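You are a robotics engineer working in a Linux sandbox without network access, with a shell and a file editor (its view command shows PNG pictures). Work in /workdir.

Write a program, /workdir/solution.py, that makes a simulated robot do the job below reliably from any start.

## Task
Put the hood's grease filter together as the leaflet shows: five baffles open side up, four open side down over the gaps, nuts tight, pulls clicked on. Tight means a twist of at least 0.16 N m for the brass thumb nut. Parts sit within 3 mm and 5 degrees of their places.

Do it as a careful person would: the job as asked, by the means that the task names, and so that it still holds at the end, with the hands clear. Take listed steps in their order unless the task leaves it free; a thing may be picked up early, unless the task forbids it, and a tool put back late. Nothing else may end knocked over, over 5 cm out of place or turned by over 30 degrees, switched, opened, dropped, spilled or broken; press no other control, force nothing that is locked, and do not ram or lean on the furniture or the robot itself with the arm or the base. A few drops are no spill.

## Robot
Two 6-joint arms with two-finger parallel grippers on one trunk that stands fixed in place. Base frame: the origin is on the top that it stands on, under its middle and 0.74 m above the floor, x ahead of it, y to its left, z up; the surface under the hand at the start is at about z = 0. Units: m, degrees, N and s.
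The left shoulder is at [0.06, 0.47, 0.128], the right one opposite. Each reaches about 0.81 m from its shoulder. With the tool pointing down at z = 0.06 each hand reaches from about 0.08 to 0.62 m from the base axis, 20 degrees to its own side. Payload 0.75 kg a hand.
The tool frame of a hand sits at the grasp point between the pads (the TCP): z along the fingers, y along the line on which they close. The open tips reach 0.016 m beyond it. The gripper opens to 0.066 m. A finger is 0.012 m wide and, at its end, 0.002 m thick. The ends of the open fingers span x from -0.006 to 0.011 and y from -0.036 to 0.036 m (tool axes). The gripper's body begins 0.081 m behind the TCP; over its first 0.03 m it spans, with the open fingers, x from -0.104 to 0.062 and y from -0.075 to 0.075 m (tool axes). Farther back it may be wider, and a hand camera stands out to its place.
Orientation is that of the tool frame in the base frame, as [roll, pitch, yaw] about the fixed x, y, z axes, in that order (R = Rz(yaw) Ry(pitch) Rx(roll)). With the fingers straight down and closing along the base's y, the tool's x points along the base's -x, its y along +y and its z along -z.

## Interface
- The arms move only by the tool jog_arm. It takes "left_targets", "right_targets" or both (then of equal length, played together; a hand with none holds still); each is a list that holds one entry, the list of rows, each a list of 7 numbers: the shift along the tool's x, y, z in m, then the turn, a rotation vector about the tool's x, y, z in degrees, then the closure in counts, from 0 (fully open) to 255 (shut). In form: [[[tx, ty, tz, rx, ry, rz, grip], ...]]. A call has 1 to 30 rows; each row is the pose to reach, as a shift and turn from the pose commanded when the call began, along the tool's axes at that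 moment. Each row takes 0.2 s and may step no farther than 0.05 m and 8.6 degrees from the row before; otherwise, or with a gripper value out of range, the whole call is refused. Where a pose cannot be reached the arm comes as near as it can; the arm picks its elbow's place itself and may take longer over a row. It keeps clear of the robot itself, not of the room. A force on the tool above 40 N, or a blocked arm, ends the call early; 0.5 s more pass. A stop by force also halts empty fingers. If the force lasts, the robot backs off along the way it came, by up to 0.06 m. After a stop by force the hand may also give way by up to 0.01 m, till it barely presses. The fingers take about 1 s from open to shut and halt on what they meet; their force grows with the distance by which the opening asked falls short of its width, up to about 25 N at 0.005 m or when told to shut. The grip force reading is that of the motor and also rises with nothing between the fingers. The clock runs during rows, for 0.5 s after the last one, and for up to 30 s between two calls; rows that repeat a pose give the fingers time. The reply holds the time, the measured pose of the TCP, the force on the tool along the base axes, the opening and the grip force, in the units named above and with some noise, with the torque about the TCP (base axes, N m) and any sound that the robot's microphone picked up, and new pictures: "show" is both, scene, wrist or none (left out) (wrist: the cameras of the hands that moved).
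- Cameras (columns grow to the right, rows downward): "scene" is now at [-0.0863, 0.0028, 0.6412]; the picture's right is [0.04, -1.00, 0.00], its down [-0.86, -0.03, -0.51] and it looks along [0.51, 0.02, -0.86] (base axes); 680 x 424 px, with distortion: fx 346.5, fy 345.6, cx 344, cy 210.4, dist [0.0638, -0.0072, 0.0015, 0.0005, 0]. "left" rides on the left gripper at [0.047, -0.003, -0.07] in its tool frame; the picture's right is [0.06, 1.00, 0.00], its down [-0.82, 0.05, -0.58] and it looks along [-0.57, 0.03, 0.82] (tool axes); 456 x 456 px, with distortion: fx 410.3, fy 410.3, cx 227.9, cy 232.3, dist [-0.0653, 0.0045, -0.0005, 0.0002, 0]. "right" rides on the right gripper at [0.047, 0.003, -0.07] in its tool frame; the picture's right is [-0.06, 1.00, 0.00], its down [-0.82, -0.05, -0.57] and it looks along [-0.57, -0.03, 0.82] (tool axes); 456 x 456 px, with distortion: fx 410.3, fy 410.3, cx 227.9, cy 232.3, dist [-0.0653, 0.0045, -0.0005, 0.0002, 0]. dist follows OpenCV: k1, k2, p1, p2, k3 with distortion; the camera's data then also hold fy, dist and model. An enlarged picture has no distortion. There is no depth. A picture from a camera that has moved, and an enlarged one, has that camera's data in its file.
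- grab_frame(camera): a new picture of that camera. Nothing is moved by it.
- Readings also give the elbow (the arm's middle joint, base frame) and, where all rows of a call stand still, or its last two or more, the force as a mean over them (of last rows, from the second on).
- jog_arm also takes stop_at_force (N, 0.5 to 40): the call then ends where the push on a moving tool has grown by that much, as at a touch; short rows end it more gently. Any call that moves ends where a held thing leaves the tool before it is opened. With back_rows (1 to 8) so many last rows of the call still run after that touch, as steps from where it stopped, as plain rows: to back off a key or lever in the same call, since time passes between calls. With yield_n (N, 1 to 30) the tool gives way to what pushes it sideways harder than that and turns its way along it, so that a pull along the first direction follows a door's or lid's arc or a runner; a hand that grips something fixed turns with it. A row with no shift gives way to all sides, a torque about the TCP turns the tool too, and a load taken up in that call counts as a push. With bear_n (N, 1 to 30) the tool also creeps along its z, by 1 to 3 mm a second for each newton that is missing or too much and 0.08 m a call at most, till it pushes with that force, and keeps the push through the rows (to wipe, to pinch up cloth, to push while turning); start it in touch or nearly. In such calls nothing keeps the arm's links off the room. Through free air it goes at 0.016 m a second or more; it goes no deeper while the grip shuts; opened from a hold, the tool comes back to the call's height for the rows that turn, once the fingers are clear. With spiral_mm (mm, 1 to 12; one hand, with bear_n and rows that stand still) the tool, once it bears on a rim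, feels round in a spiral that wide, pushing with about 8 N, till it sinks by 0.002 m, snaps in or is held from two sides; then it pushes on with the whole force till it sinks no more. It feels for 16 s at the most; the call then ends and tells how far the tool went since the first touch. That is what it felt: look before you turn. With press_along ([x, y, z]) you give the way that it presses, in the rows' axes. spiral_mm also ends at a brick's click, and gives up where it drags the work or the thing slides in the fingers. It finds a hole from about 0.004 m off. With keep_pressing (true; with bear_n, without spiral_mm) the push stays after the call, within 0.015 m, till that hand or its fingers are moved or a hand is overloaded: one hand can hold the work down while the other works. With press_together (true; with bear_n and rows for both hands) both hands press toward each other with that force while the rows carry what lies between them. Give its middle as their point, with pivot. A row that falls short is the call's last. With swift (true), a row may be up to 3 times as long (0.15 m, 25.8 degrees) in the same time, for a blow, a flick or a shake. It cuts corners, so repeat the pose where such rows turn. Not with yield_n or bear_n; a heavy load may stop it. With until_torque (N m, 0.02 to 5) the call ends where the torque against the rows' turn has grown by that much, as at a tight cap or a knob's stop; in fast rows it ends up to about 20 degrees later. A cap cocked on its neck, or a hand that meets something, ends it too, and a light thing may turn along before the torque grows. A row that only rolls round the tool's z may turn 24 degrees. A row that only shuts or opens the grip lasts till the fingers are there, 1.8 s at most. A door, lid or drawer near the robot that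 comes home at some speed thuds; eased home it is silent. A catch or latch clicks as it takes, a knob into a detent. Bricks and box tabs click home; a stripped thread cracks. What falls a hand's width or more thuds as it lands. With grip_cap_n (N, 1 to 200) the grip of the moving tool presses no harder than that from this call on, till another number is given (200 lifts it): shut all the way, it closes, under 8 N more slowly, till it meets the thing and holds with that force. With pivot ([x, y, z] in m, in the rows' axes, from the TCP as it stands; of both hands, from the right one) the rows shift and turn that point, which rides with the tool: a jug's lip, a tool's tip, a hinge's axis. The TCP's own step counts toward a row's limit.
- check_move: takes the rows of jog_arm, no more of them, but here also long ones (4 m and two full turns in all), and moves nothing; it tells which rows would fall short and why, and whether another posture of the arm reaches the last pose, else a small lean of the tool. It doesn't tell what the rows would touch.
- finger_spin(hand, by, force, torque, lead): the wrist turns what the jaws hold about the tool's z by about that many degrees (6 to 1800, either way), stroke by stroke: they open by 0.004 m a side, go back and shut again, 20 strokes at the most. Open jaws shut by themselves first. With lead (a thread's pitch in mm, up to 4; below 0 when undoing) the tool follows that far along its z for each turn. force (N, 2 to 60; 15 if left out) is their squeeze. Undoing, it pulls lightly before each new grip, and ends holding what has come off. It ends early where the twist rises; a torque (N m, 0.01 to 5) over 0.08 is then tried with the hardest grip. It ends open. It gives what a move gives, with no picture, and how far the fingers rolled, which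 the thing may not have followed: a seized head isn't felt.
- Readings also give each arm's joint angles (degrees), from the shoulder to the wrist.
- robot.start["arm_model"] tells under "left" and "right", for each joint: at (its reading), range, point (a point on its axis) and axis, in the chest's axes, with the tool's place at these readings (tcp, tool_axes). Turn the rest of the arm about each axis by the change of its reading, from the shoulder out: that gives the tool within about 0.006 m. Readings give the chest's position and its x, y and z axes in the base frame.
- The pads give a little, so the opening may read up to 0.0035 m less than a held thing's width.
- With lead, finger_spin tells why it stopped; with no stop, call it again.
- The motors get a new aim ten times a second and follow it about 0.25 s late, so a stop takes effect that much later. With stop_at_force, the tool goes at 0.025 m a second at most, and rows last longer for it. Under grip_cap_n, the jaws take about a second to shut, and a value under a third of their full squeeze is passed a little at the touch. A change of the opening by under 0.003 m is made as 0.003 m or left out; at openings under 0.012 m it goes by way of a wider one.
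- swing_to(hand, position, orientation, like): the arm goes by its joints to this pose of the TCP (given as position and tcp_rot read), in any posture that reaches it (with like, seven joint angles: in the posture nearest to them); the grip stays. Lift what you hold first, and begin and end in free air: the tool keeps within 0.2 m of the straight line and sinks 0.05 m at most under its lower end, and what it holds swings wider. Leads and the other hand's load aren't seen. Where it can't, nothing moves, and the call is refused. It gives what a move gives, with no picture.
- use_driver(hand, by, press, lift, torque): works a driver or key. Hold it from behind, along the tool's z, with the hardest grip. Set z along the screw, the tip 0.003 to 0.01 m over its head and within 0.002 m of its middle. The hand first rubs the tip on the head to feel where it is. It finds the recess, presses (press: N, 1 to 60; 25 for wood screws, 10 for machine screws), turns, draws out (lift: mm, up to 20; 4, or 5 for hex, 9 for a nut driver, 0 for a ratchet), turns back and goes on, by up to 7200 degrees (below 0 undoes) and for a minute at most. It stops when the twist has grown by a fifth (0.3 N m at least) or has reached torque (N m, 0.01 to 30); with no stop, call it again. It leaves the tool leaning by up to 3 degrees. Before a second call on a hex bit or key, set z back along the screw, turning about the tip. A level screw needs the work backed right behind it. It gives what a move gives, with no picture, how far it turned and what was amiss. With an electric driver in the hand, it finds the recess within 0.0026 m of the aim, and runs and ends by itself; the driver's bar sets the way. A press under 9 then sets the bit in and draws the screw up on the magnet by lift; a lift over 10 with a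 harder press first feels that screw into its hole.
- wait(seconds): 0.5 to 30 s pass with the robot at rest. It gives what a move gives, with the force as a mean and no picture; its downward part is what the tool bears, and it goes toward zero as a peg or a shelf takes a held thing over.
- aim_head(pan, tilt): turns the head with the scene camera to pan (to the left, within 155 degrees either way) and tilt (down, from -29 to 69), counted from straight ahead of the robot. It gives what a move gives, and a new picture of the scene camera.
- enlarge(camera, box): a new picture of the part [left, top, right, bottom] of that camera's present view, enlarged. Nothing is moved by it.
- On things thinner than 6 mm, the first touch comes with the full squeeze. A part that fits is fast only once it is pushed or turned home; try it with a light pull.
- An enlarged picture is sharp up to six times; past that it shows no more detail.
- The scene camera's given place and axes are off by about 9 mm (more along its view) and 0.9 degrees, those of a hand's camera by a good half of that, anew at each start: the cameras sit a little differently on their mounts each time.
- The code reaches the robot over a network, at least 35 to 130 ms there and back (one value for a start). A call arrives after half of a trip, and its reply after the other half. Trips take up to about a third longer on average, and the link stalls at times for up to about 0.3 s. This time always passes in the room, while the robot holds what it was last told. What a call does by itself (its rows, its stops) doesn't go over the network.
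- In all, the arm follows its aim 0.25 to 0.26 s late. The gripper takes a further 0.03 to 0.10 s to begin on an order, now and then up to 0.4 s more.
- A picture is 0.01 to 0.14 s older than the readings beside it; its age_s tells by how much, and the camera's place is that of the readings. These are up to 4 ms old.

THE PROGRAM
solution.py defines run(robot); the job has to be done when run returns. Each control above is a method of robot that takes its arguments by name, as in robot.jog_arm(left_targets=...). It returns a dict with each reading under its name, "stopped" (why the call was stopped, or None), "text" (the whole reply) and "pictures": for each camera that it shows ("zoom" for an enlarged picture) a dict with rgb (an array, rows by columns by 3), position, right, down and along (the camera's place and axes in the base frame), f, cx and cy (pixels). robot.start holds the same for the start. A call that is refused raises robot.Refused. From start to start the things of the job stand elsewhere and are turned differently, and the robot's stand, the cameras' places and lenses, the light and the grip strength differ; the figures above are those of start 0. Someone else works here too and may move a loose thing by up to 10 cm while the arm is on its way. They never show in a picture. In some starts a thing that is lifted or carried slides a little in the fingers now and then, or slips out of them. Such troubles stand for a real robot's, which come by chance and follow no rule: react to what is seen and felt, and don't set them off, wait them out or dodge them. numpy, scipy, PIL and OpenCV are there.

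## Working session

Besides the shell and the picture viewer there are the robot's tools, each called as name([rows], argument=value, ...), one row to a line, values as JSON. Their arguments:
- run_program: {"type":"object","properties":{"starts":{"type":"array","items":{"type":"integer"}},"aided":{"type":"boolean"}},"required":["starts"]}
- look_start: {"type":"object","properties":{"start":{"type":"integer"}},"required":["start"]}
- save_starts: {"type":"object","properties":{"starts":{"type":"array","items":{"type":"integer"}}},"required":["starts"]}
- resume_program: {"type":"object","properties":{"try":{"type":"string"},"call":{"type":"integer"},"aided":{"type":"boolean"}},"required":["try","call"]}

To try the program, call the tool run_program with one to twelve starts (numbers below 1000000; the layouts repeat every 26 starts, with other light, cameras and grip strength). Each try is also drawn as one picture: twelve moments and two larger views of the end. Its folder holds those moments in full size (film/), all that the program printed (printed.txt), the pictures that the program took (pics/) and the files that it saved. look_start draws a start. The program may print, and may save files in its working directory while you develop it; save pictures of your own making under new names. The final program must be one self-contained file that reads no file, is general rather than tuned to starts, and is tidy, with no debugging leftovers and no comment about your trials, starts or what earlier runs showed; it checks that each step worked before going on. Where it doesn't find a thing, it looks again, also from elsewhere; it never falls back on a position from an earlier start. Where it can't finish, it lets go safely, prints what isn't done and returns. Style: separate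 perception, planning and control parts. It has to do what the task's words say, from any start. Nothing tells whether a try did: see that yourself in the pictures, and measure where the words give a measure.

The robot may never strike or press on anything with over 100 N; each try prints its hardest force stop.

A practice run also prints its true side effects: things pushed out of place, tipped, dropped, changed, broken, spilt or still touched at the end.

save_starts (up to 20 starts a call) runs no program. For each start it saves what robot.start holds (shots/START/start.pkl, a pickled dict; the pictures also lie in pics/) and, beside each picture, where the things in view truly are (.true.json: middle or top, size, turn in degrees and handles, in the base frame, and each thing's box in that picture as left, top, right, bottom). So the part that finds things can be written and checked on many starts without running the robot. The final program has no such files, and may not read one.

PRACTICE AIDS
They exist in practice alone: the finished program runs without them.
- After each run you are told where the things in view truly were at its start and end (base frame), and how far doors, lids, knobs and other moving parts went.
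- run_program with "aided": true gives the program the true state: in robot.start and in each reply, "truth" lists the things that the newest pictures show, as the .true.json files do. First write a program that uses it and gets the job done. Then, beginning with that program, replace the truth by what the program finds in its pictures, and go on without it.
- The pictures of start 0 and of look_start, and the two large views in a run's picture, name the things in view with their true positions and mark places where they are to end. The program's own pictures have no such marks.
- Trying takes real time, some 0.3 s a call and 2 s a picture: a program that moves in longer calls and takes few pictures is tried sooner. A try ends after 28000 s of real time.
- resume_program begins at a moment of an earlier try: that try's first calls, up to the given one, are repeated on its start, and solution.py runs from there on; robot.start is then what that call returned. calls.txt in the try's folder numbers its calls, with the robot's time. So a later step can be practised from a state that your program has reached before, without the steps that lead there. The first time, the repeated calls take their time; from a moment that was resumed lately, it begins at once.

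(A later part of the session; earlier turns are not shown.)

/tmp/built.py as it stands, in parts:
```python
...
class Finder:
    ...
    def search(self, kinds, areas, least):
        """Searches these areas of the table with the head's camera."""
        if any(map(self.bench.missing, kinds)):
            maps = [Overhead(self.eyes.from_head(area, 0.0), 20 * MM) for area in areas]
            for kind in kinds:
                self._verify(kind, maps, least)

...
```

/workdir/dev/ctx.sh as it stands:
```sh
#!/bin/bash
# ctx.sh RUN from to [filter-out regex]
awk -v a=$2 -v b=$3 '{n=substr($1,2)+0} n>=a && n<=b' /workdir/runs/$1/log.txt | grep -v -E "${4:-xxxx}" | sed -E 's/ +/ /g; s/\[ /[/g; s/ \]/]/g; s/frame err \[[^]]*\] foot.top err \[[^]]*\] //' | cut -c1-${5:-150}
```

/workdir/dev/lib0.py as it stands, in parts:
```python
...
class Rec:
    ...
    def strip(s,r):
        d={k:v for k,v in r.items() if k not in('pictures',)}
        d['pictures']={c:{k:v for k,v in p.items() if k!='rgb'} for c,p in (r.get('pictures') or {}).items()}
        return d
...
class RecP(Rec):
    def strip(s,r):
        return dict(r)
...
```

View /workdir/a.png

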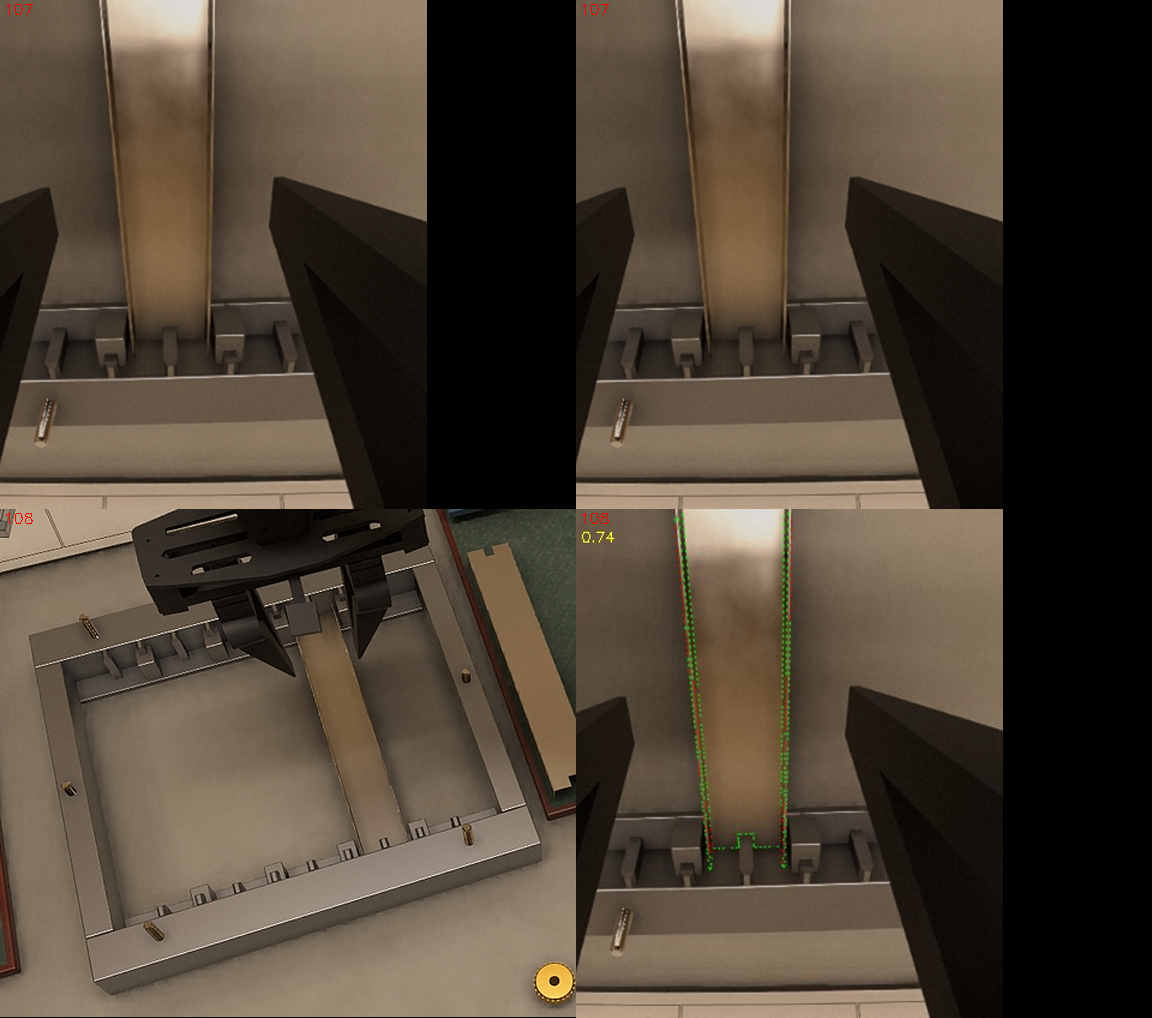

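```bash
cd /workdir; cat src/d_belief.py | sed -n 1,110p; dev/ctx.sh 033_start64 632 673 'dq|ok . frame' 150
```

```text
# ======================================================================================
# Perception: what the robot believes about itself and the things
# ======================================================================================

class Belief:
    """A Kalman filter over the small errors of every calibration and pose, kept in blocks of six."""

    def __init__(self):
        self.mean, self.covariance = np.zeros(0), np.zeros((0, 0))

    def add(self, deviations):
        block = np.arange(6) + len(self.mean)
        self.mean, self.covariance = np.pad(self.mean, (0, 6)), np.pad(self.covariance, (0, 6))
        self.loosen(block, deviations)
        return block

    def loosen(self, block, deviations, axes=np.eye(3)):
        """Adds doubt along and about the given axes."""
        modes = np.kron(np.eye(2), axes) * deviations
        self.covariance[np.ix_(block, block)] += modes @ modes.T

    def fade(self, block, keep, deviations):
        """Keeps a share of what is known of a block and replaces the rest by fresh uncertainty."""
        self.mean[block] *= keep
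        self.covariance[block] *= keep
        self.covariance[:, block] *= keep
        self.loosen(block, deviations * math.sqrt(1 - keep ** 2))

    def modes(self, body, other):
        """The six independent changes of the state that make up the doubt about one body's pose in another's axes."""
        index = np.union1d(body.unknowns, other.unknowns)
        back = inv(inv(other.pose()) @ body.pose())
        slopes = np.zeros((6, len(self.mean)))
        for i in index:
            state = self.mean.copy()
            state[i] += 1e-5
            slopes[:, i] = offset(back @ inv(other.pose(state)) @ body.pose(state)) * [1, 1, 1, 0.1, 0.1, 0.1] / 1e-5
        variances, directions = np.linalg.eigh(slopes @ self.covariance @ slopes.T)
        return self.covariance @ slopes.T @ directions / np.sqrt(variances.clip(1e-14))

    def fit(self, view, camera, body, shape, blockers):
        """Fits a body's shape to a picture, within the present doubt.

        `blockers` gives, for a state, the (shape, pose, margin) of whatever may hide the body.
        """
        modes = self.modes(body, camera)

        def place(unknowns):
            state = self.mean + modes @ unknowns
            return inv(camera.pose(state)) @ body.pose(state)

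        def in_the_way(unknowns):
            state = self.mean + modes @ unknowns
            to_camera = inv(camera.pose(state))
            return [(other, to_camera @ placed, margin) for other, placed, margin in blockers(state)]

        fit = Fit(view, shape, place, in_the_way)
        fit.modes = modes
        return fit

    def accept(self, fit):
        self.mean = self.mean + fit.modes @ fit.unknowns
        self.covariance -= fit.modes @ (np.eye(6) - np.linalg.inv(np.eye(6) + fit.information)) @ fit.modes.T


class Body:
    """Something whose pose, on a parent or in the room, is known up to one block of the belief."""

    def __init__(self, belief, parent, nominal, deviations):
        self.belief, self.parent, self.nominal = belief, parent, nominal
        self.block = belief.add(deviations)

    def put(self, parent, nominal, deviations):
        """Starts afresh from a pose in the parent's axes."""
        self.parent, self.nominal = parent, nominal
        self.belief.fade(self.block, 0.0, deviations)

    def loosen(self, deviations):
        """Adds doubt along and about its own axes."""
        self.belief.loosen(self.block, deviations)

    def slip(self, distance):
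        """Moves it along its own x axis."""
        self.nominal = pose(self.local()[:3, 0] * distance) @ self.nominal

    @property
    def unknowns(self):
        return np.r_[self.block, self.parent.unknowns] if self.parent else self.block

    def local(self, state=None):
        return self.nominal @ nudge((self.belief.mean if state is None else state)[self.block])

    def pose(self, state=None):
        return self.parent.pose(state) @ self.local(state) if self.parent else self.local(state)


class Hand:
    """Where an arm's tool truly is, given what its motors read: the arm's base, its joints' zeros and its
    camera all sit a little off, and some slack changes with the posture."""

    SLACK = np.radians([0.07, 0.08, 0.08, 0.15, 0.15, 0.15])

    def __init__(self, belief, side, start):
        self.belief, self.side = belief, side
        shoulder = np.add(start["chest position"], start["arm_model"][side]["point"][1])
        self.linkage = Linkage(shoulder)
        self.base = Body(belief, None, pose(shoulder), spread(5, 0.4))
        self.zeros = belief.add(np.radians([1.5, 1.5, 1.5, 3.5, 2.5, 3.5]))
        self.slack = belief.add(self.SLACK)
        self.camera = Body(belief, self, np.eye(4), spread((3, 3, 6), 0.35))
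[632 890s] roll 102 twist 0.11 
[632 890s] stroke from turns 5.25 twist 0.00
[633 891s] open r 36 -> 36.2 [2. 4. 2.] [-2.7 2.1 -4.9 -0.1 -0.1 0.1]
[634 892s] slid r 66 [-0.5 1.1 -1. 0. 0. 0.] [2. 2. -3.]
[636 897s] slid r 63 [0.4 0.8 2. 0.1 -0. -0.] [5. 5. 2.]
[637 898s] open r 0 -> 23.2 [8. 8. 2.] [-1. 0.1 -3.4 0. 0. 0.]
[638 899s] STOPPED jog_arm stopped in row 3 (right hand): the torque grew by the amount asked; the commanded pose is now the measured one
[638 899s] TEXT jog_arm ['stopped in row 3 (right hand): the torque grew by the amount asked; the commanded pose is now the measured one']
[638 899s] roll -155 twist -0.16 STOP
[646 908s] STOPPED jog_arm stopped in row 3 (right hand): the held thing left the tool; the commanded pose is now the measured one
[646 908s] TEXT jog_arm ['stopped in row 3 (right hand): the held thing left the tool; the commanded pose is now the measured one']
[646 908s] SETBACK the right arm stopped: stopped in row 3 (right hand): the held thing left the tool; the commanded pose is now the measured one
[647 910s] open r 40 -> 40.0 [0. 1. 2.] [-1.5 3.1 1.2 0.4 -0.1 0.2]
[648 911s] slid r 110 [-0.9 1. -4.8 -0.4 0.3 -0.] [2. 2. -3.]
[648 911s] CK real 2404 cpu 126 open [3, 2]
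[648 911s] UPRIGHT right [-168. 168.]
[652 916s] slid r 77 [-0.3 -0.3 -3.5 0.1 -0.1 -0.] [8. 10. -0.]
[653 918s] slid r 80 [1. 0.4 0.2 -0.3 0. -0.1] [-6. -7. -1.]
[655 919s] slid r 61 [0.2 0.9 0.7 0.2 0.1 0.3] [-2. -2. 1.]
[656 920s] open r 0 -> 24.8 [-5. -6. 3.] [-0.2 -0.2 -0.5 -0.1 0. -0.]
[657 921s] STOPPED jog_arm stopped in row 2 (right hand): the torque grew by the amount asked; the commanded pose is now the measured one
[657 921s] TEXT jog_arm ['stopped in row 2 (right hand): the torque grew by the amount asked; the commanded pose is now the measured one']
[657 921s] roll -165 twist -0.19 STOP
[660 925s] STOPPED jog_arm stopped in row 4 (right hand): the held thing left the tool; the commanded pose is now the measured one
[660 925s] TEXT jog_arm ['stopped in row 4 (right hand): the held thing left the tool; the commanded pose is now the measured one']
[660 925s] SETBACK the right arm stopped: stopped in row 4 (right hand): the held thing left the tool; the commanded pose is now the measured one
[661 926s] open r 40 -> 40.0 [0. -0. 0.] [-0.1 0.1 0.2 0. -0. -0.]
[662 928s] slid r 112 [0.3 -0.3 -3.2 -0.3 0.1 -0.] [-0. -1. -2.]
[662 928s] CK real 2450 cpu 127 open [3, 2]
[662 928s] UPRIGHT right [-168. 168.]
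[666 932s] slid r 81 [-0.1 0.5 0.9 0.3 -0.3 -0.1] [0. 1. 1.]
[668 934s] slid r 62 [-0.2 -0.6 1.4 0.1 -0.2 -0.1] [-7. -7. -1.]
[669 935s] open r 0 -> 23.2 [-7. -8. -1.] [-0.8 0.8 -0.3 -0.2 0.3 0.2]
[670 936s] STOPPED jog_arm stopped in row 3 (right hand): the torque grew by the amount asked; the commanded pose is now the measured one
[670 936s] TEXT jog_arm ['stopped in row 3 (right hand): the torque grew by the amount asked; the commanded pose is now the measured one']
[670 936s] roll -148 twist -0.15 STOP
[671 938s] STOPPED jog_arm stopped in row 4 (right hand): the held thing left the tool; the commanded pose is now the measured one
[671 938s] TEXT jog_arm ['stopped in row 4 (right hand): the held thing left the tool; the commanded pose is now the measured one']
[671 938s] SETBACK the right arm stopped: stopped in row 4 (right hand): the held thing left the tool; the commanded pose is now the measured one
[672 940s] open r 40 -> 40.0 [1. 1. 0.] [0. -0. -0. -0. 0.1 -0.]
[673 941s] slid r 111 [-0.3 -0.7 -4.6 -0.3 0.2 -0.1] [-6. -5. -2.]
[673 941s] CK real 2486 cpu 127 open [3, 2]
[673 941s] HALT
```

```bash
cd /workdir; cat src/h_arm.py; sed -n '636,673p' runs/033_start64/calls.txt | cut -c1-260; dev/ctx.sh 033_start65 848 905 'dq|ok . frame|TEXT' 130
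```

```text
# ======================================================================================
# Control: one arm
# ======================================================================================

class Link:
    """Passes calls to the robot and their readings to the hands."""

    def __init__(self, robot, hands):
        self.robot, self.hands, self.reply = robot, hands, robot.start

    def call(self, name, **arguments):
        try:
            reply = getattr(self.robot, name)(**arguments)
        except self.robot.Refused as refusal:
            raise Setback(f"{name} was refused: {refusal}") from refusal
        if "left_position" in reply:
            self.reply = reply
            for hand in self.hands.values():
                hand.read(reply)
        return reply


class Arm:
    """Moves one arm. Its joints are soft and rub, so each command allows for the sag and friction expected.

    `goal` holds the joint angles at which it is meant to be, and `aim` the pose last commanded for them.
    """

    ROW_SHIFT, ROW_TURN, ROW_ROLL = 0.042, 7.4 * DEG, 23 * DEG

    def __init__(self, link, hand):
        self.link, self.hand, self.side = link, hand, hand.side
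        self.closure, self.load = 0, 0.0
        self.bias = np.zeros(6)
        self.lose_track()

    def softness(self, joints):
        """How far each joint rests beyond its command, and by how much friction can hold it to either side."""
        torques = self.hand.linkage.weight_torques(joints, self.load)
        sag = np.radians([0, 0.133, 0.16, 0.6, 0.6, 0] * torques) + self.bias
        return sag, np.radians([0.13, 0.15 + 0.07 * abs(torques[1]), 0.4, 0.17, 0.25, 0.15])

    def lose_track(self):
        """Guesses the commanded pose from the readings, after a call that went its own way."""
        self.goal = self.hand.joints
        self.aim = self.hand.linkage.tool(self.goal - self.softness(self.goal)[0])
        self.tracked = False

    def regain_track(self):
        """Sets the commanded pose outright. The tool has to be in free air."""
        angles = Rotation.from_matrix(self.aim[:3, :3]).as_euler("xyz", degrees=True)
        reply = self.link.call("swing_to", hand=self.side, position=self.aim[:3, 3].tolist(),
                               orientation=angles.tolist(), like=self.link.reply[self.side + "_joint angles"])
        if reply["stopped"]:
            self.lose_track()
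            raise Setback(f"the {self.side} arm stopped: {reply['stopped']}")
        self.tracked = True

    def _jog(self, steps, **options):
        rows = [[*map(float, step[:3]), *(float(angle) / DEG for angle in step[3:]), self.closure] for step in steps]
        reply = self.link.call("jog_arm", **{self.side + "_targets": [rows]}, **options)
        return reply["stopped"] or ("out of reach" if "out of reach" in reply["text"] else None)

    def _play(self, commands):
        """Sends joint commands as rows."""
        for first in range(0, len(commands), 22):
            poses = [self.hand.linkage.tool(joints) for joints in commands[first:first + 22]]
            stopped = self._jog([offset(inv(self.aim) @ p) for p in poses])
            if stopped:
                self.lose_track()
                raise Setback(f"the {self.side} arm stopped: {stopped}")
            self.aim = poses[-1]

    def follow(self, path, pace=1.0):
        """Runs along a list of joint angles, with a gentle start and stop."""
        path = np.vstack([self.goal, *path])
        steps = [gap(a, b) for a, b in itertools.pairwise(map(self.hand.linkage.tool, path))]
        rows = np.cumsum([0] + [1e-6 + max(norm(s[:3]) / self.ROW_SHIFT, norm(s[3:]) / self.ROW_TURN) for s in steps])
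        count = math.ceil(rows[-1] / pace) + 2
        speeds = np.minimum(np.minimum(np.arange(count) + 1, count - np.arange(count)), 3)
        marks = np.cumsum(np.r_[0, speeds]) / speeds.sum() * rows[-1]
        points = np.column_stack([np.interp(marks, rows, angles) for angles in path.T])
        commands = []
        for before, joints in itertools.pairwise(points):
            sag, friction = self.softness(joints)
            commands.append(joints - sag + friction * np.tanh((joints - before) / (0.03 * DEG)))
        self.goal = path[-1]
        self._play(commands)

    def intended(self):
        """The true pose at which the tool is meant to be."""
        return self.hand.links(self.goal)[2]

    def slide(self, *targets, pace=0.5):
        """Moves the tool along straight lines through true poses."""
        path = []
        for start, end in itertools.pairwise([self.intended(), *targets]):
            step = gap(start, end)
            count = math.ceil(max(norm(step[:3]) / (10 * MM), norm(step[3:]) / (3 * DEG), 0.1))
            path += [self.hand.joints_for(self.hand.leaned(moved(start, step * (k + 1) / count))) for k in range(count)]
        self.follow(path, pace)

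    def learn_sag(self):
        """Takes in by how much the joints missed their goal. The tool has to be in free air."""
        self.bias += 0.6 * np.clip(self.hand.joints - self.goal, -0.8 * DEG, 0.8 * DEG)
        self.goal = self.hand.joints

    def settle(self, target):
        """Slides to a pose in free air, and corrects until the readings agree with it."""
        for _ in range(4):
            self.slide(target, pace=0.25)
            miss = gap(target, self.hand.pose())
            self.learn_sag()
            if abs(miss[2]) < 2 * MM and norm(miss[:2]) < 2.5 * MM:
                break

    def roll(self, angle, pace=1.0, **options):
        """Rolls the tool about its own axis. Returns whether it was stopped on the way."""
        count, before = min(math.ceil(abs(angle) / self.ROW_ROLL / pace), 30), self.hand.joints
        stopped = self._jog([np.r_[0, 0, 0, 0, 0, share] for share in np.linspace(0, angle, count + 1)[1:]], **options)
        if stopped:
            self.aim, self.tracked = self.hand.linkage.tool(np.r_[before[:5], self.hand.joints[5]]), False
            self.goal = np.r_[self.goal[:5], self.hand.joints[5]]
        else:
            self.aim = self.aim @ turn(Z, angle)
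            self.goal = self.goal + [0, 0, 0, 0, 0, angle]
        return bool(stopped)

    def twist(self):
        """The torque that resists a forward roll, in N m, with the wrist's own friction."""
        return -float(self.hand.reading[:3, 2] @ self.link.reply[self.side + "_ft_torque"])

    def ask_opening(self, width):
        """Sets the opening that the next rows ask for."""
        self.closure = int(np.clip(round(255 * (1 - width / FULL_OPENING)), 0, 255))

    def open_to(self, width):
        self.ask_opening(width)
        if self._jog([np.zeros(6)]):
            self.lose_track()
636 896.6 s jog_arm
637 897.6 s jog_arm
638 898.7 s jog_arm
639 900.0 s jog_arm
640 901.2 s jog_arm
641 902.3 s jog_arm
642 903.5 s jog_arm
643 904.6 s jog_arm
644 905.8 s jog_arm
645 907.0 s jog_arm
646 908.4 s jog_arm
647 909.7 s jog_arm
648 911.3 s jog_arm
649 912.1 s swing_to
650 914.5 s jog_arm
651 914.6 s grab_frame
652 916.3 s jog_arm
653 917.5 s jog_arm
654 917.5 s grab_frame
655 919.1 s jog_arm
656 920.0 s jog_arm
657 921.0 s jog_arm
658 922.3 s jog_arm
659 923.7 s jog_arm
660 925.0 s jog_arm
661 926.2 s jog_arm
662 927.7 s jog_arm
663 928.6 s swing_to
664 930.5 s jog_arm
665 930.5 s grab_frame
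666 932.4 s jog_arm
667 932.4 s grab_frame
668 934.0 s jog_arm
669 935.0 s jog_arm
670 936.3 s jog_arm
671 938.4 s jog_arm
672 939.7 s jog_arm
673 941.4 s jog_arm
[848 1222s] slid l 56 [0. -0.2 -4.8 0.5 0.5 0.2] [-1. -0. 2.]
[849 1224s] slid l 58 [0.5 -0.1 -2.5 0.2 0.2 0.2] [10. -10. -1.]
[850 1225s] slid l 60 [0. 0.2 -0.7 0. -0. -0.1] [9. -9. 1.]
[851 1226s] open l 0 -> 23.1 [10. -8. 0.] [-0.7 0.2 -0.5 -0.2 -0.1 -0.1]
[852 1232s] roll 102 twist 0.11 
[852 1232s] stroke from turns 5.25 twist 0.00
[853 1233s] open l 36 -> 36.1 [6. -6. 1.] [0.4 0.7 5. -0.3 -0.2 0.2]
[854 1234s] slid l 70 [1.4 0.6 3.3 -0.3 -0.5 0.2] [1. 0. -2.]
[856 1238s] slid l 62 [-0.5 0.7 0.9 -0.2 0. 0.1] [2. -1. 2.]
[857 1239s] open l 0 -> 23.1 [-8. 6. -0.] [-0.7 -0.2 -1.8 0.1 0.2 -0.]
[858 1240s] STOPPED jog_arm stopped in row 3 (left hand): the torque grew by the amount asked; the commanded pose is now the measu
[858 1240s] roll -162 twist -0.14 STOP
[862 1245s] STOPPED jog_arm stopped in row 3 (left hand): the held thing left the tool; the commanded pose is now the measured one
[862 1245s] SETBACK the left arm stopped: stopped in row 3 (left hand): the held thing left the tool; the commanded pose is now th
[863 1246s] open l 40 -> 40.0 [1. -1. 1.] [0. -0.1 0.1 0. 0. -0.]
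[864 1248s] slid l 114 [-0.3 -0.1 -3.4 0.2 0.1 -0.1] [-7. 6. -3.]
[864 1248s] CK real 3280 cpu 149 open [1, 2]
[864 1248s] UPRIGHT left [-168. 168.]
[868 1252s] slid l 84 [0.4 -1.3 3.8 -0.3 -0.4 -0.2] [-3. 3. 1.]
[869 1253s] slid l 78 [-0.1 0.5 -2.7 0.3 -0. 0.2] [-2. 1. 1.]
[870 1254s] slid l 82 [-0.3 -0.5 1.8 0. 0.1 0.2] [5. -4. -0.]
[872 1256s] slid l 58 [-0.3 0.2 -2.8 -0.2 -0.1 -0.2] [0. -1. 1.]
[873 1258s] slid l 61 [0.5 -0.4 0.4 0.1 0.2 -0.2] [-7. 6. -1.]
[874 1259s] open l 0 -> 23.7 [-8. 6. 0.] [-0.6 -0.9 1.5 0.2 -0.1 0.1]
[875 1260s] STOPPED jog_arm stopped in row 3 (left hand): the torque grew by the amount asked; the commanded pose is now the measu
[875 1260s] roll -155 twist -0.18 STOP
[877 1263s] STOPPED jog_arm stopped in row 3 (left hand): the held thing left the tool; the commanded pose is now the measured one
[877 1263s] SETBACK the left arm stopped: stopped in row 3 (left hand): the held thing left the tool; the commanded pose is now th
[878 1264s] open l 40 -> 40.0 [1. -1. 1.] [0. 0. 0. 0. 0. 0.]
[879 1266s] slid l 111 [0.2 0.3 -3.1 0.4 0.3 0.] [-8. 8. -2.]
[879 1266s] CK real 3330 cpu 150 open [1, 2]
[879 1266s] UPRIGHT left [-168. 168.]
[883 1270s] slid l 83 [0.5 0.4 2.6 -0.1 -0.2 0.3] [-6. 5. -1.]
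[884 1272s] slid l 79 [0.4 0.8 -1.3 0.2 0.2 0.1] [-6. 6. -1.]
[886 1273s] slid l 62 [0.1 -0.1 1.4 -0. -0. 0.] [2. -2. 2.]
[887 1274s] open l 0 -> 23.9 [-1. 1. 4.] [-0.5 -0.2 -1.1 0.1 0.1 -0.1]
[888 1275s] STOPPED jog_arm stopped in row 3 (left hand): the torque grew by the amount asked; the commanded pose is now the measu
[888 1275s] roll -156 twist -0.20 STOP
[892 1280s] STOPPED jog_arm stopped in row 1 (left hand): the held thing left the tool; the commanded pose is now the measured one
[892 1280s] SETBACK the left arm stopped: stopped in row 1 (left hand): the held thing left the tool; the commanded pose is now th
[893 1282s] open l 40 -> 40.0 [2. -1. 1.] [-0.1 0. -0.1 0.1 0. -0.]
[894 1283s] slid l 111 [1. -0.5 -3.1 0.4 0.2 0.1] [-8. 8. -2.]
[894 1283s] CK real 3369 cpu 151 open [1, 2]
[894 1283s] UPRIGHT left [-168. 168.]
[898 1288s] slid l 78 [-0.9 -0. -1.8 -0.1 -0.2 -0.1] [1. -0. 2.]
[900 1290s] slid l 61 [-0.7 -1.2 0. -0.2 0.1 -0.1] [0. -1. 2.]
[901 1291s] open l 0 -> 23.8 [1. -1. 7.] [0.7 0.8 -1. -0. -0.1 0.]
[902 1292s] STOPPED jog_arm stopped in row 3 (left hand): the torque grew by the amount asked; the commanded pose is now the measu
[902 1292s] roll -156 twist -0.18 STOP
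[905 1296s] tightened 0.26 friction 0.04
[905 1296s] stroke from turns 6.00 twist 0.26
```

```bash
cd /workdir; grep -h -E "STOP$|tightened|left the tool.*SETB|SETBACK.*left the tool" runs/033_start{54,61,63,66,71,77}/log.txt | sed -E 's/ +/ /g' | cut -c1-60 | paste - - | head -40; dev/ctx.sh 033_start63 876 904 'dq|ok . frame|TEXT' 150;  dev/ctx.sh 033_start77 880 904 'dq|ok . frame|TEXT' 150
```

```text
[270 394s] SETBACK the left arm stopped: stopped in row 6 (l	[491 703s] roll -162 twist -0.15 STOP
[495 708s] tightened 0.27 friction 0.04	[584 862s] roll -134 twist -0.21 STOP
[588 868s] tightened 0.26 friction 0.03	[679 1025s] roll -131 twist -0.30 STOP
[681 1027s] tightened 0.27 friction 0.04	[802 1230s] roll -140 twist -0.20 STOP
[804 1233s] tightened 0.28 friction 0.03	[571 791s] roll -137 twist -0.13 STOP
[575 796s] tightened 0.30 friction 0.03	[660 940s] roll -129 twist -0.16 STOP
[662 943s] tightened 0.31 friction 0.03	[763 1113s] roll -153 twist -0.16 STOP
[765 1116s] tightened 0.27 friction 0.04	[866 1274s] roll -140 twist -0.25 STOP
[868 1277s] tightened 0.32 friction 0.02	[491 669s] roll -139 twist -0.12 STOP
[495 674s] tightened 0.25 friction 0.04	[580 801s] roll -94 twist -0.00 STOP
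[585 808s] tightened -0.00 friction 0.04	[594 829s] roll 48 twist -0.23 STOP
[597 832s] tightened 0.27 friction 0.03	[687 977s] roll -130 twist -0.20 STOP
[690 981s] tightened 0.26 friction 0.02	[792 1149s] roll -143 twist -0.24 STOP
[794 1152s] tightened 0.28 friction 0.05	[586 867s] roll -147 twist -0.22 STOP
[588 869s] tightened 0.29 friction 0.03	[686 1041s] roll -165 twist -0.15 STOP
[688 1043s] tightened 0.31 friction 0.05	[791 1218s] roll -159 twist -0.17 STOP
[794 1222s] tightened 0.31 friction 0.02	[904 1417s] roll -144 twist -0.24 STOP
[906 1419s] tightened 0.31 friction 0.04	[527 762s] roll -144 twist -0.11 STOP
[530 766s] tightened 0.27 friction 0.04	[622 924s] roll 101 twist -0.04 STOP
[626 930s] tightened 0.28 friction 0.03	[716 1082s] roll -152 twist -0.15 STOP
[719 1086s] tightened 0.26 friction 0.03	[823 1255s] roll -160 twist -0.22 STOP
[826 1259s] tightened 0.25 friction 0.03	[560 782s] roll -148 twist -0.24 STOP
[563 786s] tightened 0.27 friction 0.04	[614 859s] roll 92 twist -0.01 STOP
[619 866s] tightened -0.02 friction 0.04	[653 923s] roll 70 twist 0.02 STOP
[658 930s] tightened 0.02 friction 0.03	[671 959s] roll -24 twist -0.16 STOP
[675 964s] tightened 0.29 friction 0.04	[760 1104s] roll -150 twist -0.19 STOP
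[763 1108s] tightened 0.32 friction 0.03	[849 1247s] roll -153 twist -0.09 STOP
[851 1250s] tightened 0.38 friction 0.04	
[876 1269s] ok w pull 0.85 ext 45 u 0.3 [-0. -0. 0. -0.1 -0. 0.] of 0.85/21 0.84/20 (#0)
[876 1269s] TRUTH pull err [0.8 0.2 -0.4] true rel [4. 135. 44.] yaw -47.0 -92.0 tilt 3
[876 1269s] misfit 0.3 2.2 [-0.2 0.3 2.2 -0.3 -0.1 0.3]
[876 1269s] misfit 0.3 2.2 [-0.2 0.3 2.2 -0.3 -0.1 0.3]
[877 1271s] open l 32 -> 32.3 [-0. 2. -0.] [-0.5 0.6 2.3 -0.5 -0.1 0.3]
[878 1273s] slid l 104 [-1.7 2.6 -1.5 -0.2 -0.1 0.3] [1. 0. -4.]
[880 1273s] ok w pull 0.85 ext 55 u 1.3 [0.7 0.1 -0.5 -0. 0.1 -0.] of 0.85/24 0.87/27 (#0)
[880 1273s] ok H pull 0.91 ext 55 u 0.7 [-0.6 1.6 -0.7 -3.4 1.1 -0.4] of 0.70/14 0.91/29 (#1)
[880 1273s] misfit 0.9 -1.0 [1.2 1.2 -1. -1.5 3.4 -0.4]
[880 1273s] TRUTH pull err [2.2 1.1 -1.1] true rel [4. 135. 43.] yaw -46.0 -92.0 tilt 0
[880 1273s] CK real 3357 cpu 148 open [1]
[880 1273s] UPRIGHT left [-168. 168.]
[883 1276s] slid l 88 [-1.2 2.3 -0.1 -0.3 -0.2 0.2] [-0. -1. 2.]
[884 1278s] slid l 87 [-0.6 1.7 -0.7 -0.2 -0. -0.] [-4. 5. -1.]
[886 1279s] slid l 80 [0.2 0.5 -0.1 0.3 0.1 0.2] [0. 0. 2.]
[887 1280s] slid l 75 [0.7 -1.2 5.9 -0.1 -0.2 -0.2] [-0. 1. 12.]
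[888 1282s] slid l 75 [1.4 -1.9 8.7 -0.4 -0.5 -0.3] [0. 1. 18.]
[889 1283s] slid l 75 [1.4 -1.9 11.7 -0.5 -0.6 -0.3] [-2. 3. 21.]
[890 1284s] slid l 75 [1.5 -1.8 14.7 -0.8 -0.9 -0.3] [-4. 5. 28.]
[891 1285s] slid l 75 [1.5 -2. 17.7 -0.9 -0.9 -0.3] [-8. 7. 34.]
[892 1286s] STOPPED jog_arm stopped in row 3 (left hand): the force on the tool passed its limit at 42 N (the readings are from after the stop); the c
[892 1286s] SETBACK the left arm stopped: stopped in row 3 (left hand): the force on the tool passed its limit at 42 N (the readings are from after th
[893 1288s] open l 40 -> 40.5 [-2. 2. -0.] [-0.2 0.3 0.1 0.1 0.1 0.1]
[894 1289s] slid l 121 [-0.2 1. -3.8 0.7 0.4 0.1] [1. -1. -4.]
[894 1289s] CK real 3403 cpu 149 open [1]
[894 1289s] UPRIGHT left [-168. 168.]
[898 1293s] slid l 89 [0.4 -0.6 1.4 -0. -0.3 0.] [1. -1. 2.]
[900 1295s] slid l 79 [0.3 -1.4 -1. -0.1 -0.1 -0.1] [1. -1. 2.]
[901 1296s] slid l 74 [1. -1.3 5. -0.4 -0.4 -0.2] [0. -0. 16.]
[902 1298s] slid l 92 [-1.8 1.9 -1.9 0.2 0.4 -0.1] [-0. 0. -4.]
[903 1299s] slid l 103 [-1.4 0.6 -2.4 0.4 0.3 -0.] [0. 1. -3.]
[904 1303s] END real 3427 []
[880 1294s] slid r 105 [0.4 0. -0.2 0. -0.1 0.5] [1. 1. -3.]
[882 1294s] ok w pull 0.93 ext 67 u 0.8 [0.6 -0.3 1.6 0.1 3.4 3.9] of 0.81/22 0.93/37 (#1)
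[882 1294s] ok H pull 0.84 ext 37 u 0.8 [-0.1 0.2 -0.1 0.2 -0.1 -0.3] of 0.84/17 0.82/18 (#0)
[882 1294s] misfit 0.3 1.5 [0.5 0.3 1.5 -2.3 2.5 3.6]
[882 1294s] TRUTH pull err [0.4 0.4 1.4] true rel [6. -135. 43.] yaw 124.0 -88.0 tilt 0
[882 1294s] CK real 3349 cpu 149 open [2]
[882 1294s] UPRIGHT right [-168. 168.]
[885 1298s] slid r 88 [0.9 -0.7 0.1 -0.2 0.1 -0.1] [1. 0. 1.]
[887 1299s] slid r 80 [0.5 -0.4 0.1 0.1 -0. 0.] [0. 1. 1.]
[888 1301s] slid r 75 [1.3 0.7 6.2 0.5 -0.4 0.] [-1. 1. 12.]
[889 1302s] slid r 75 [1.7 1.5 9. 0.7 -0.6 0.] [0. 1. 14.]
[890 1303s] slid r 75 [1.7 1.5 12. 1. -0.7 0.1] [0. -2. 18.]
[891 1304s] slid r 75 [1.6 1.6 15. 1.2 -0.9 0.1] [-2. -2. 20.]
[892 1305s] slid r 75 [1.7 1.6 18. 1.3 -0.9 0.1] [-4. -4. 25.]
[893 1306s] slid r 75 [1.8 1.7 21.1 1.4 -1.1 0.1] [-4. -5. 29.]
[894 1308s] slid r 75 [1.9 1.7 24. 1.6 -1.3 0.] [-4. -6. 31.]
[895 1309s] slid r 75 [2. 1.9 27. 1.7 -1.3 0.1] [-7. -7. 36.]
[896 1310s] STOPPED jog_arm stopped in row 3 (right hand): the force on the tool passed its limit at 44 N (the readings are from after the stop); the 
[896 1310s] SETBACK the right arm stopped: stopped in row 3 (right hand): the force on the tool passed its limit at 44 N (the readings are from after 
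[897 1312s] open r 40 -> 40.1 [-2. -1. -1.] [-1. 0.3 0.1 -0.1 0.1 0.1]
[898 1313s] slid r 122 [-1.7 0.4 -3.8 -0.7 0.3 0.4] [1. 1. -2.]
[898 1313s] CK real 3384 cpu 149 open [2]
[898 1313s] HALT
```

```bash
cd /workdir; python3 - <<'EOF'
import re,glob
for f in sorted(glob.glob('runs/033_*/log.txt')):
    L=[re.sub(r' +',' ',l.strip()).replace('[ ','[').replace(' ]',']') for l in open(f)]
    for i,l in enumerate(L):
        if 'UPRIGHT' in l and any('pull' in x for x in L[max(0,i-30):i]) and not any('roll' in x for x in L[i:i+30]):
            t=[x for x in L[max(0,i-30):i] if 'TRUTH pull' in x]
            print(f[9:16],l.split('] ')[1], t[-1].split('true rel')[1] if t else '')
            out=[]
            for x in L[i+1:i+40]:
                if 'CK' in x: break
                m=re.search(r'slid . (\d+) \[(\S+) (\S+) (\S+) .*?\] (\[.*\])',x)
                if m and int(m.group(1))<84: out.append('%s(%s,%s)%s'%(m.group(1),m.group(2),m.group(3),m.group(5).replace('.','')))
                if 'snap' in x: out.append('SNAP>' if 'heard' in x else 'FAIL')
            print('    ',' '.join(out[:7]))
EOF
```

```text
start54 UPRIGHT right [-168. 168.]  [3. -135. 43.] yaw 138.0 -89.0 tilt 0
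     79(-0.1,-0.1)[1 1 2] 75(1.,1.2)[0 0 14] SNAP> 75(0.8,0.8)[-1 -2 17]
start54 UPRIGHT left [-168. 168.]  [-3. 134. 43.] yaw 107.0 -89.0 tilt 0
     80(-0.3,0.9)[1 0 2] 74(1.4,-0.7)[-1 2 15] SNAP> 73(1.3,-0.5)[-6 7 20]
start61 UPRIGHT right [-168. 168.]  [0. 135. 43.] yaw 127.0 -90.0 tilt 0
     78(0.1,-0.7)[4 6 -0] 74(0.1,-0.9)[-2 -4 5] 74(0.3,-0.6)[-3 -5 8] 74(1.6,0.4)[-1 -2 12] 74(1.8,0.7)[-2 -5 16] 74(1.8,0.7)[-2 -3 20] 75(1.8,0.8)[-3 -6 21]
start61 UPRIGHT right [-168. 168.]  [0. 135. 43.] yaw 131.0 -90.0 tilt 0
     79(0.5,-0.1)[0 2 2] 74(1.2,0.4)[1 3 10] 74(1.6,0.8)[3 4 13] 74(2.1,1.1)[-2 -4 12] SNAP> 73(1.7,0.6)[-2 -3 17]
start61 UPRIGHT right [-168. 168.]  [0. -135. 43.] yaw 134.0 -90.0 tilt 0
     81(-0.1,0.7)[-0 1 3] SNAP> 73(-0.,0.4)[-5 -2 19]
start63 UPRIGHT right [-168. 168.]  [-5. -135. 43.] yaw -79.0 -92.0 tilt 0
     80(0.1,-0.5)[1 0 2] 75(-0.,-0.7)[-2 -3 13] 75(0.5,0.4)[-1 -2 15] SNAP> 74(0.2,-0.5)[-2 -5 19]
start63 UPRIGHT left [-168. 168.]  [4. 135. 43.] yaw -46.0 -92.0 tilt 0
     80(0.2,0.5)[0 0 2] 75(0.7,-1.2)[-0 1 12] 75(1.4,-1.9)[0 1 18] 75(1.4,-1.9)[-2 3 21] 75(1.5,-1.8)[-4 5 28] 75(1.5,-2.)[-8 7 34]
start63 UPRIGHT left [-168. 168.]  [4. 135. 43.] yaw -46.0 -92.0 tilt 0
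     79(0.3,-1.4)[1 -1 2] SNAP> 74(1.,-1.3)[0 -0 16]
start65 UPRIGHT right [-168. 168.]  [1. -135. 43.] yaw 148.0 -90.0 tilt 0
     82(1.6,1.2)[0 1 3] 74(3.5,1.9)[2 1 13] 73(3.7,2.)[2 1 15] SNAP> 73(2.1,1.5)[-1 -2 18]
start65 UPRIGHT left [-168. 168.]  [0. 135. 43.] yaw 49.0 -90.0 tilt 0
     80(0.4,0.9)[-0 0 2] 74(1.2,-0.1)[-0 1 15] SNAP> 74(0.6,0.6)[-2 4 16]
start66 UPRIGHT right [-168. 168.]  [-2. -135. 43.] yaw 87.0 -91.0 tilt 0
     80(0.2,0.1)[1 1 2] 75(0.4,0.1)[-0 -1 11] 75(0.9,0.6)[-0 -1 14] SNAP> 74(-0.1,0.3)[-2 -4 18]
start66 UPRIGHT left [-168. 168.]  [1. 135. 43.] yaw 108.0 -91.0 tilt 0
     80(-0.8,-0.3)[1 -1 2] 74(1.5,-2.3)[0 1 14] SNAP> 73(0.7,-1.5)[-2 2 18]
start71 UPRIGHT right [-168. 168.]  [-2. -136. 43.] yaw 130.0 -91.0 tilt 0
     81(-0.3,-0.1)[-0 0 2] 75(0.8,1.3)[-1 -0 14] 75(0.9,1.4)[-1 -2 15] SNAP> 74(0.4,1.)[-4 -5 19]
start71 UPRIGHT left [-168. 168.]  [2. 135. 43.] yaw -93.0 -91.0 tilt 0
     80(0.3,0.)[0 -0 2] 75(1.9,-1.1)[2 -1 15] SNAP> 74(1.2,-0.6)[-3 4 18]
start77 UPRIGHT right [-168. 168.]  [6. -135. 43.] yaw 124.0 -88.0 tilt 0
     80(0.5,-0.4)[0 1 1] 75(1.3,0.7)[-1 1 12] 75(1.7,1.5)[0 1 14] 75(1.7,1.5)[0 -2 18] 75(1.6,1.6)[-2 -2 20] 75(1.7,1.6)[-4 -4 25] 75(1.8,1.7)[-4 -5 29]
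```

```bash
cd /workdir; dev/ctx.sh 033_start54 255 345 'dq|ok . frame|TEXT|NO w frame' 140 | awk 'NR<=45 || /33[0-9] /'; echo; dev/ctx.sh 033_start64 204 232 'dq|ok . frame|TEXT|NO w frame' 140
```

```text
[255 375s] ok w baffle 0.77/p0.52 ext 41 u 0.2 [0. 0. -0. -0. -0. -0.] of 0.77/16 0.83/8 0.79/16 (#0)
[255 375s] TRUTH baffle err [0.3 0.3 -1.1] true rel [-1. 24. 40.] yaw 91.0 -89.0 tilt 179
[255 375s] misfit 0.7 -1.8 [-0.3 0.3 -2.1 0.3 -0.2 0.2]
[256 378s] slid l 42 [0.3 -1.3 0.8 0. 0.1 0.] [-0. 0. 1.]
[257 378s] ok w baffle 0.93/p0.97 ext 41 u 0.1 [0. 0. -0. -0. -0. -0.] of 0.93/22 (#0)
[257 378s] TRUTH baffle err [1. -0.2 -1.5] true rel [-1. 23. 30.] yaw 91.0 -89.0 tilt 179
[257 378s] misfit 1.3 0.6 [0.4 -1.2 0.5 -0. 0.1 0.]
[257 378s] misfit 1.3 0.6 [0.4 -1.2 0.5 -0. 0.1 0.]
[258 380s] slid l 30 [0.5 -1.1 1.4 -0.1 0.1 0.1] [0. 1. 3.]
[259 380s] ok w baffle 0.94/p1.00 ext 38 u 0.3 [-0. 0. 0. -0. -0. -0.] of 0.94/21 (#0)
[259 380s] TRUTH baffle err [1.3 0.1 -1.7] true rel [-1. 23. 18.] yaw 91.0 -89.0 tilt 179
[259 380s] misfit 1.3 0.9 [0.7 -0.9 0.8 -0.1 0.1 0.1]
[259 380s] misfit 1.3 0.9 [0.7 -0.9 0.8 -0.1 0.1 0.1]
[260 381s] open l 40 -> 40.6 [-1. 2. 0.] [0.4 -0.5 0.2 -0. -0. 0.1]
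[261 383s] slid l 106 [0.1 -0.5 1.1 0.3 0.2 -0.1] [2. -4. -2.]
[263 383s] ok w baffle 0.93/p0.99 ext 38 u 2.0 [-0.1 -1.2 0.1 -0. -0. -0.2] of 0.93/18 (#0)
[263 383s] ok H baffle 0.77/p0.89 ext 49 u 0.5 [0.1 0.1 0. -0. -0.1 0.] of 0.77/19 0.91/24 (#0)
[263 383s] misfit 1.2 0.1 [0. -1. -0.1 0.1 -0.1 0.1]
[263 383s] TRUTH baffle err [-0.4 -0. -0.1] true rel [0. 23. 17.] yaw 91.0 -89.0 tilt 180
[263 383s] CK real 845 cpu 77 open [3, 2, 4, 2]
[263 383s] PICK upper baffle [0. 72.] left (330 336 16.2 yaw 180.0 tilt 180.0) grip [-4. 0. -13. 0. 180. 0.] 0.8s
[265 387s] try baffle (330 336 16.2 yaw 180.0 tilt 180.0)
[265 387s] ok w baffle 0.99/p0.99 ext 39 u 0.1 [-0.8 0.2 -0. -0. -0. -0.] of 0.99/24 0.33/-5 (#0)
[266 389s] slid l 59 [1.2 0.2 0.3 -0.1 -0.2 -0.1] [0. -0. 2.]
[267 389s] ok w baffle 0.98/p0.97 ext 44 u 0.3 [-0.2 -0.1 0. -0. -0. 0.] of 0.98/26 (#0)
[268 391s] slid l 29 [0.3 0.5 0. 0.1 0.3 -0.] [0. 0. 2.]
[269 392s] open l 0 -> 31.4 [0. -1. 9.] [0.3 0.4 -0.8 0. 0.2 -0.]
[270 394s] STOPPED jog_arm stopped in row 6 (left hand): the held thing left the tool; the commanded pose is now the measured one
[270 394s] SETBACK the left arm stopped: stopped in row 6 (left hand): the held thing left the tool; the commanded pose is now the measured 
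[271 396s] open l 40 -> 39.9 [3. -2. 0.] [0.5 -0.2 -0.1 -0.1 -0.2 -0.]
[272 398s] slid l 153 [-0.4 0.9 -2. 0.2 0.5 -0.] [2. -1. -3.]
[272 398s] CK real 870 cpu 78 open [3, 2, 4, 2]
[277 402s] try baffle (357 351 16.0 yaw 2.0 tilt 0.0)
[277 402s] ok H baffle 0.91/p0.88 ext 89 u 2.7 [-24. -0.9 -0.1 0. 0. 0.9] of 0.61/24 0.91/42 (#1)
[277 402s] CK real 882 cpu 79 open [3, 2, 4, 2]
[277 402s] PICK upper baffle [0. -72.] right (329 -242 16.1 yaw 179.9 tilt 180.0) grip [-4. 0. -13. 0. 180. 0.] 0.7s
[279 408s] try baffle (329 -242 16.1 yaw 179.9 tilt 180.0)
[279 408s] ok w baffle 0.99/p0.98 ext 38 u 0.4 [-0.1 -0.1 -0.4 -0. -0. -0.] of 0.99/23 0.30/-7 (#0)
[280 410s] slid r 63 [-0.3 1. 3.8 0.4 0.1 0.3] [0. 1. 2.]
[281 410s] ok w baffle 0.97/p0.95 ext 40 u 0.6 [-0. -0.1 -0.3 -0. -0. -0.] of 0.97/24 (#0)
[282 412s] slid r 32 [0. 0.3 2.4 0.3 -0. -0.] [1. 0. 2.]
[283 413s] open r 0 -> 31.4 [-1. 0. 7.] [0.2 -0.2 2.2 0.1 -0.2 -0.]
[284 415s] slid r 105 [-0.8 -0.7 -0.4 -0.2 0.3 -0.3] [0. 0. -6.]
[285 415s] ok w baffle 0.91/p0.92 ext 41 u 0.3 [0.2 0.1 0.1 0.1 -0. 0.] of 0.91/21 (#0)
[285 415s] TRUTH baffle err [-1.7 0.3 0.7] true rel [2. -297. 89.] yaw 90.0 -89.0 tilt 180
[329 460s] PICK upper baffle [0. 72.] left (333 351 16.1 yaw -179.0 tilt 180.0) grip [13.3 0. -13.5 -0. 170. 0.] 0.6s
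[333 471s] try baffle (333 351 16.1 yaw -179.0 tilt 180.0)
[333 471s] ok w baffle 0.96/p0.94 ext 39 u 0.3 [-1. 0. -0.2 0. -0. -0.] of 0.96/23 0.35/-3 (#0)
[334 472s] slid l 61 [0.6 -0.3 1.5 -0.1 -0. -0.1] [-0. -1. 2.]
[335 472s] NO w baffle 0.35/p0.57 ext 41 u 1.0 [0.8 0.1 0.4 -0.1 0.1 0.1] of 0.35/-2 0.46/-2 (#0)
[335 472s] SETBACK the baffle isn't where it was
[336 474s] slid l 108 [0.9 -0.6 -0. -0. 0.2 0.] [0. -0. -3.]
[336 474s] CK real 1077 cpu 90 open [1, 2, 4, 2]

[204 288s] ok w baffle 0.73/p0.72 ext 90 u 0.3 [-0. -0. 0. -0. 0. 0.] of 0.73/31 0.72/26 0.77/34 (#0)
[204 288s] TRUTH baffle err [-0.6 0. 0.2] true rel [-1. 96. 11.] yaw 91.0 -89.0 tilt 0
[204 288s] misfit 0.4 1.7 [-0.4 0. 1.6 -0.1 -0. -0.1]
[204 288s] misfit 0.4 1.7 [-0.4 0. 1.6 -0.1 -0. -0.1]
[205 290s] open l 40 -> 40.0 [0. -1. 4.] [-0.8 -1.9 0.1 -0.3 -0.3 -0.4]
[206 292s] slid l 104 [-0.9 -0.7 -0.9 -0.1 -0.1 0.] [1. -1. -3.]
[208 292s] ok w baffle 0.76/p0.79 ext 87 u 0.3 [0.1 -0.1 0. -0. -0.1 -0.] of 0.76/33 0.76/28 0.75/33 (#0)
[208 292s] ok H baffle 0.87/p0.00 ext 55 u 0.3 [0. 0.1 -0.1 -0. -0. -0.] of 0.87/27 0.84/23 (#0)
[208 292s] misfit 0.1 0.1 [-0.1 0. -0. 0. 0.1 -0.1]
[208 292s] TRUTH baffle err [-0.3 0. 0.] true rel [-1. 96. 11.] yaw 91.0 -89.0 tilt 0
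[208 292s] CK real 641 cpu 66 open [1, 4, 2, 4, 2]
[208 292s] PICK lower baffle [0. -96.] left (330 513 16.0 yaw 179.9 tilt 180.0) grip [-4. 0. -13. 0. 180. -0.] 0.9s
[211 300s] try baffle (330 513 16.0 yaw 179.9 tilt 180.0)
[211 300s] ok w baffle 0.99/p0.98 ext 40 u 0.2 [0.8 -0.1 0.2 0. 0. -0.1] of 0.99/24 0.32/-6 (#0)
[212 302s] slid l 59 [-0.8 -0.5 -0.2 -0.2 0.2 -0.2] [1. -0. 2.]
[213 302s] ok w baffle 0.96/p0.94 ext 44 u 0.6 [-0.4 -0.1 0.3 0. 0. 0.1] of 0.96/25 (#0)
[213 302s] ok w baffle 0.93/p0.85 ext 24 u 0.3 [-0.1 -0.1 0.1 -0. -0. -0.] of 0.93/13 (#0)
[214 304s] slid l 29 [-0. -0.6 -0.2 -0. -0.2 0.1] [1. 0. 2.]
[215 305s] open l 0 -> 31.6 [0. 0. 8.] [-0.3 -0.9 -0.6 0.1 -0.1 0.1]
[216 307s] STOPPED jog_arm stopped in row 6 (left hand): the held thing left the tool; the commanded pose is now the measured one
[216 307s] SETBACK the left arm stopped: stopped in row 6 (left hand): the held thing left the tool; the commanded pose is now the measured 
[217 308s] open l 40 -> 40.0 [-0. 1. -1.] [-0. 0.1 -0. -0.1 -0. 0.]
[218 310s] slid l 153 [-0.5 0.2 -2.4 -0.2 0.4 -0.] [1. -0. -3.]
[218 310s] CK real 669 cpu 67 open [1, 4, 2, 4, 2]
[222 313s] ok H baffle 0.96/p0.96 ext 93 u 0.8 [0.6 0. -0. -0. 0. -0.] of 0.96/53 (#0)
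[225 316s] try baffle (359 512 16.0 yaw 0.0 tilt 0.0)
[225 316s] ok H baffle 0.93/p0.91 ext 90 u 3.2 [-28.6 0.7 -0.1 -0. 0. 0.4] of 0.69/32 0.93/42 (#1)
[225 316s] CK real 684 cpu 68 open [1, 4, 2, 4, 2]
[225 316s] PICK lower baffle [0. -96.] left (330 512 16.0 yaw 179.6 tilt 180.0) grip [26. 0. -13. 0. 180. 0.] 0.9s
[227 320s] try baffle (330 512 16.0 yaw 179.6 tilt 180.0)
[227 320s] ok w baffle 0.98/p0.96 ext 41 u 0.1 [-0.4 0.5 -0. -0. -0. -0.1] of 0.98/24 0.34/-4 (#0)
[228 322s] slid l 59 [0.2 -0.5 -0.2 0.1 -0.1 0.1] [1. -0. 3.]
[229 322s] ok w baffle 0.91/p0.81 ext 43 u 0.8 [-0.2 -0.4 0. -0. -0. 0.] of 0.91/22 (#0)
[229 322s] ok w baffle 0.90/p0.75 ext 34 u 0.4 [0. 0.2 -0.1 -0.1 -0. -0.1] of 0.90/18 0.90/13 (#0)
[230 324s] slid l 29 [0.4 -0.2 0.2 0. -0.2 -0.1] [0. 0. 2.]
[231 325s] open l 0 -> 31.6 [0. -0. 4.] [-0.2 -0.2 -0.5 -0.2 -0. -0.]
[232 327s] slid l 104 [-0.5 0.2 -0.7 0.1 0.2 0.1] [0. 1. -4.]
```

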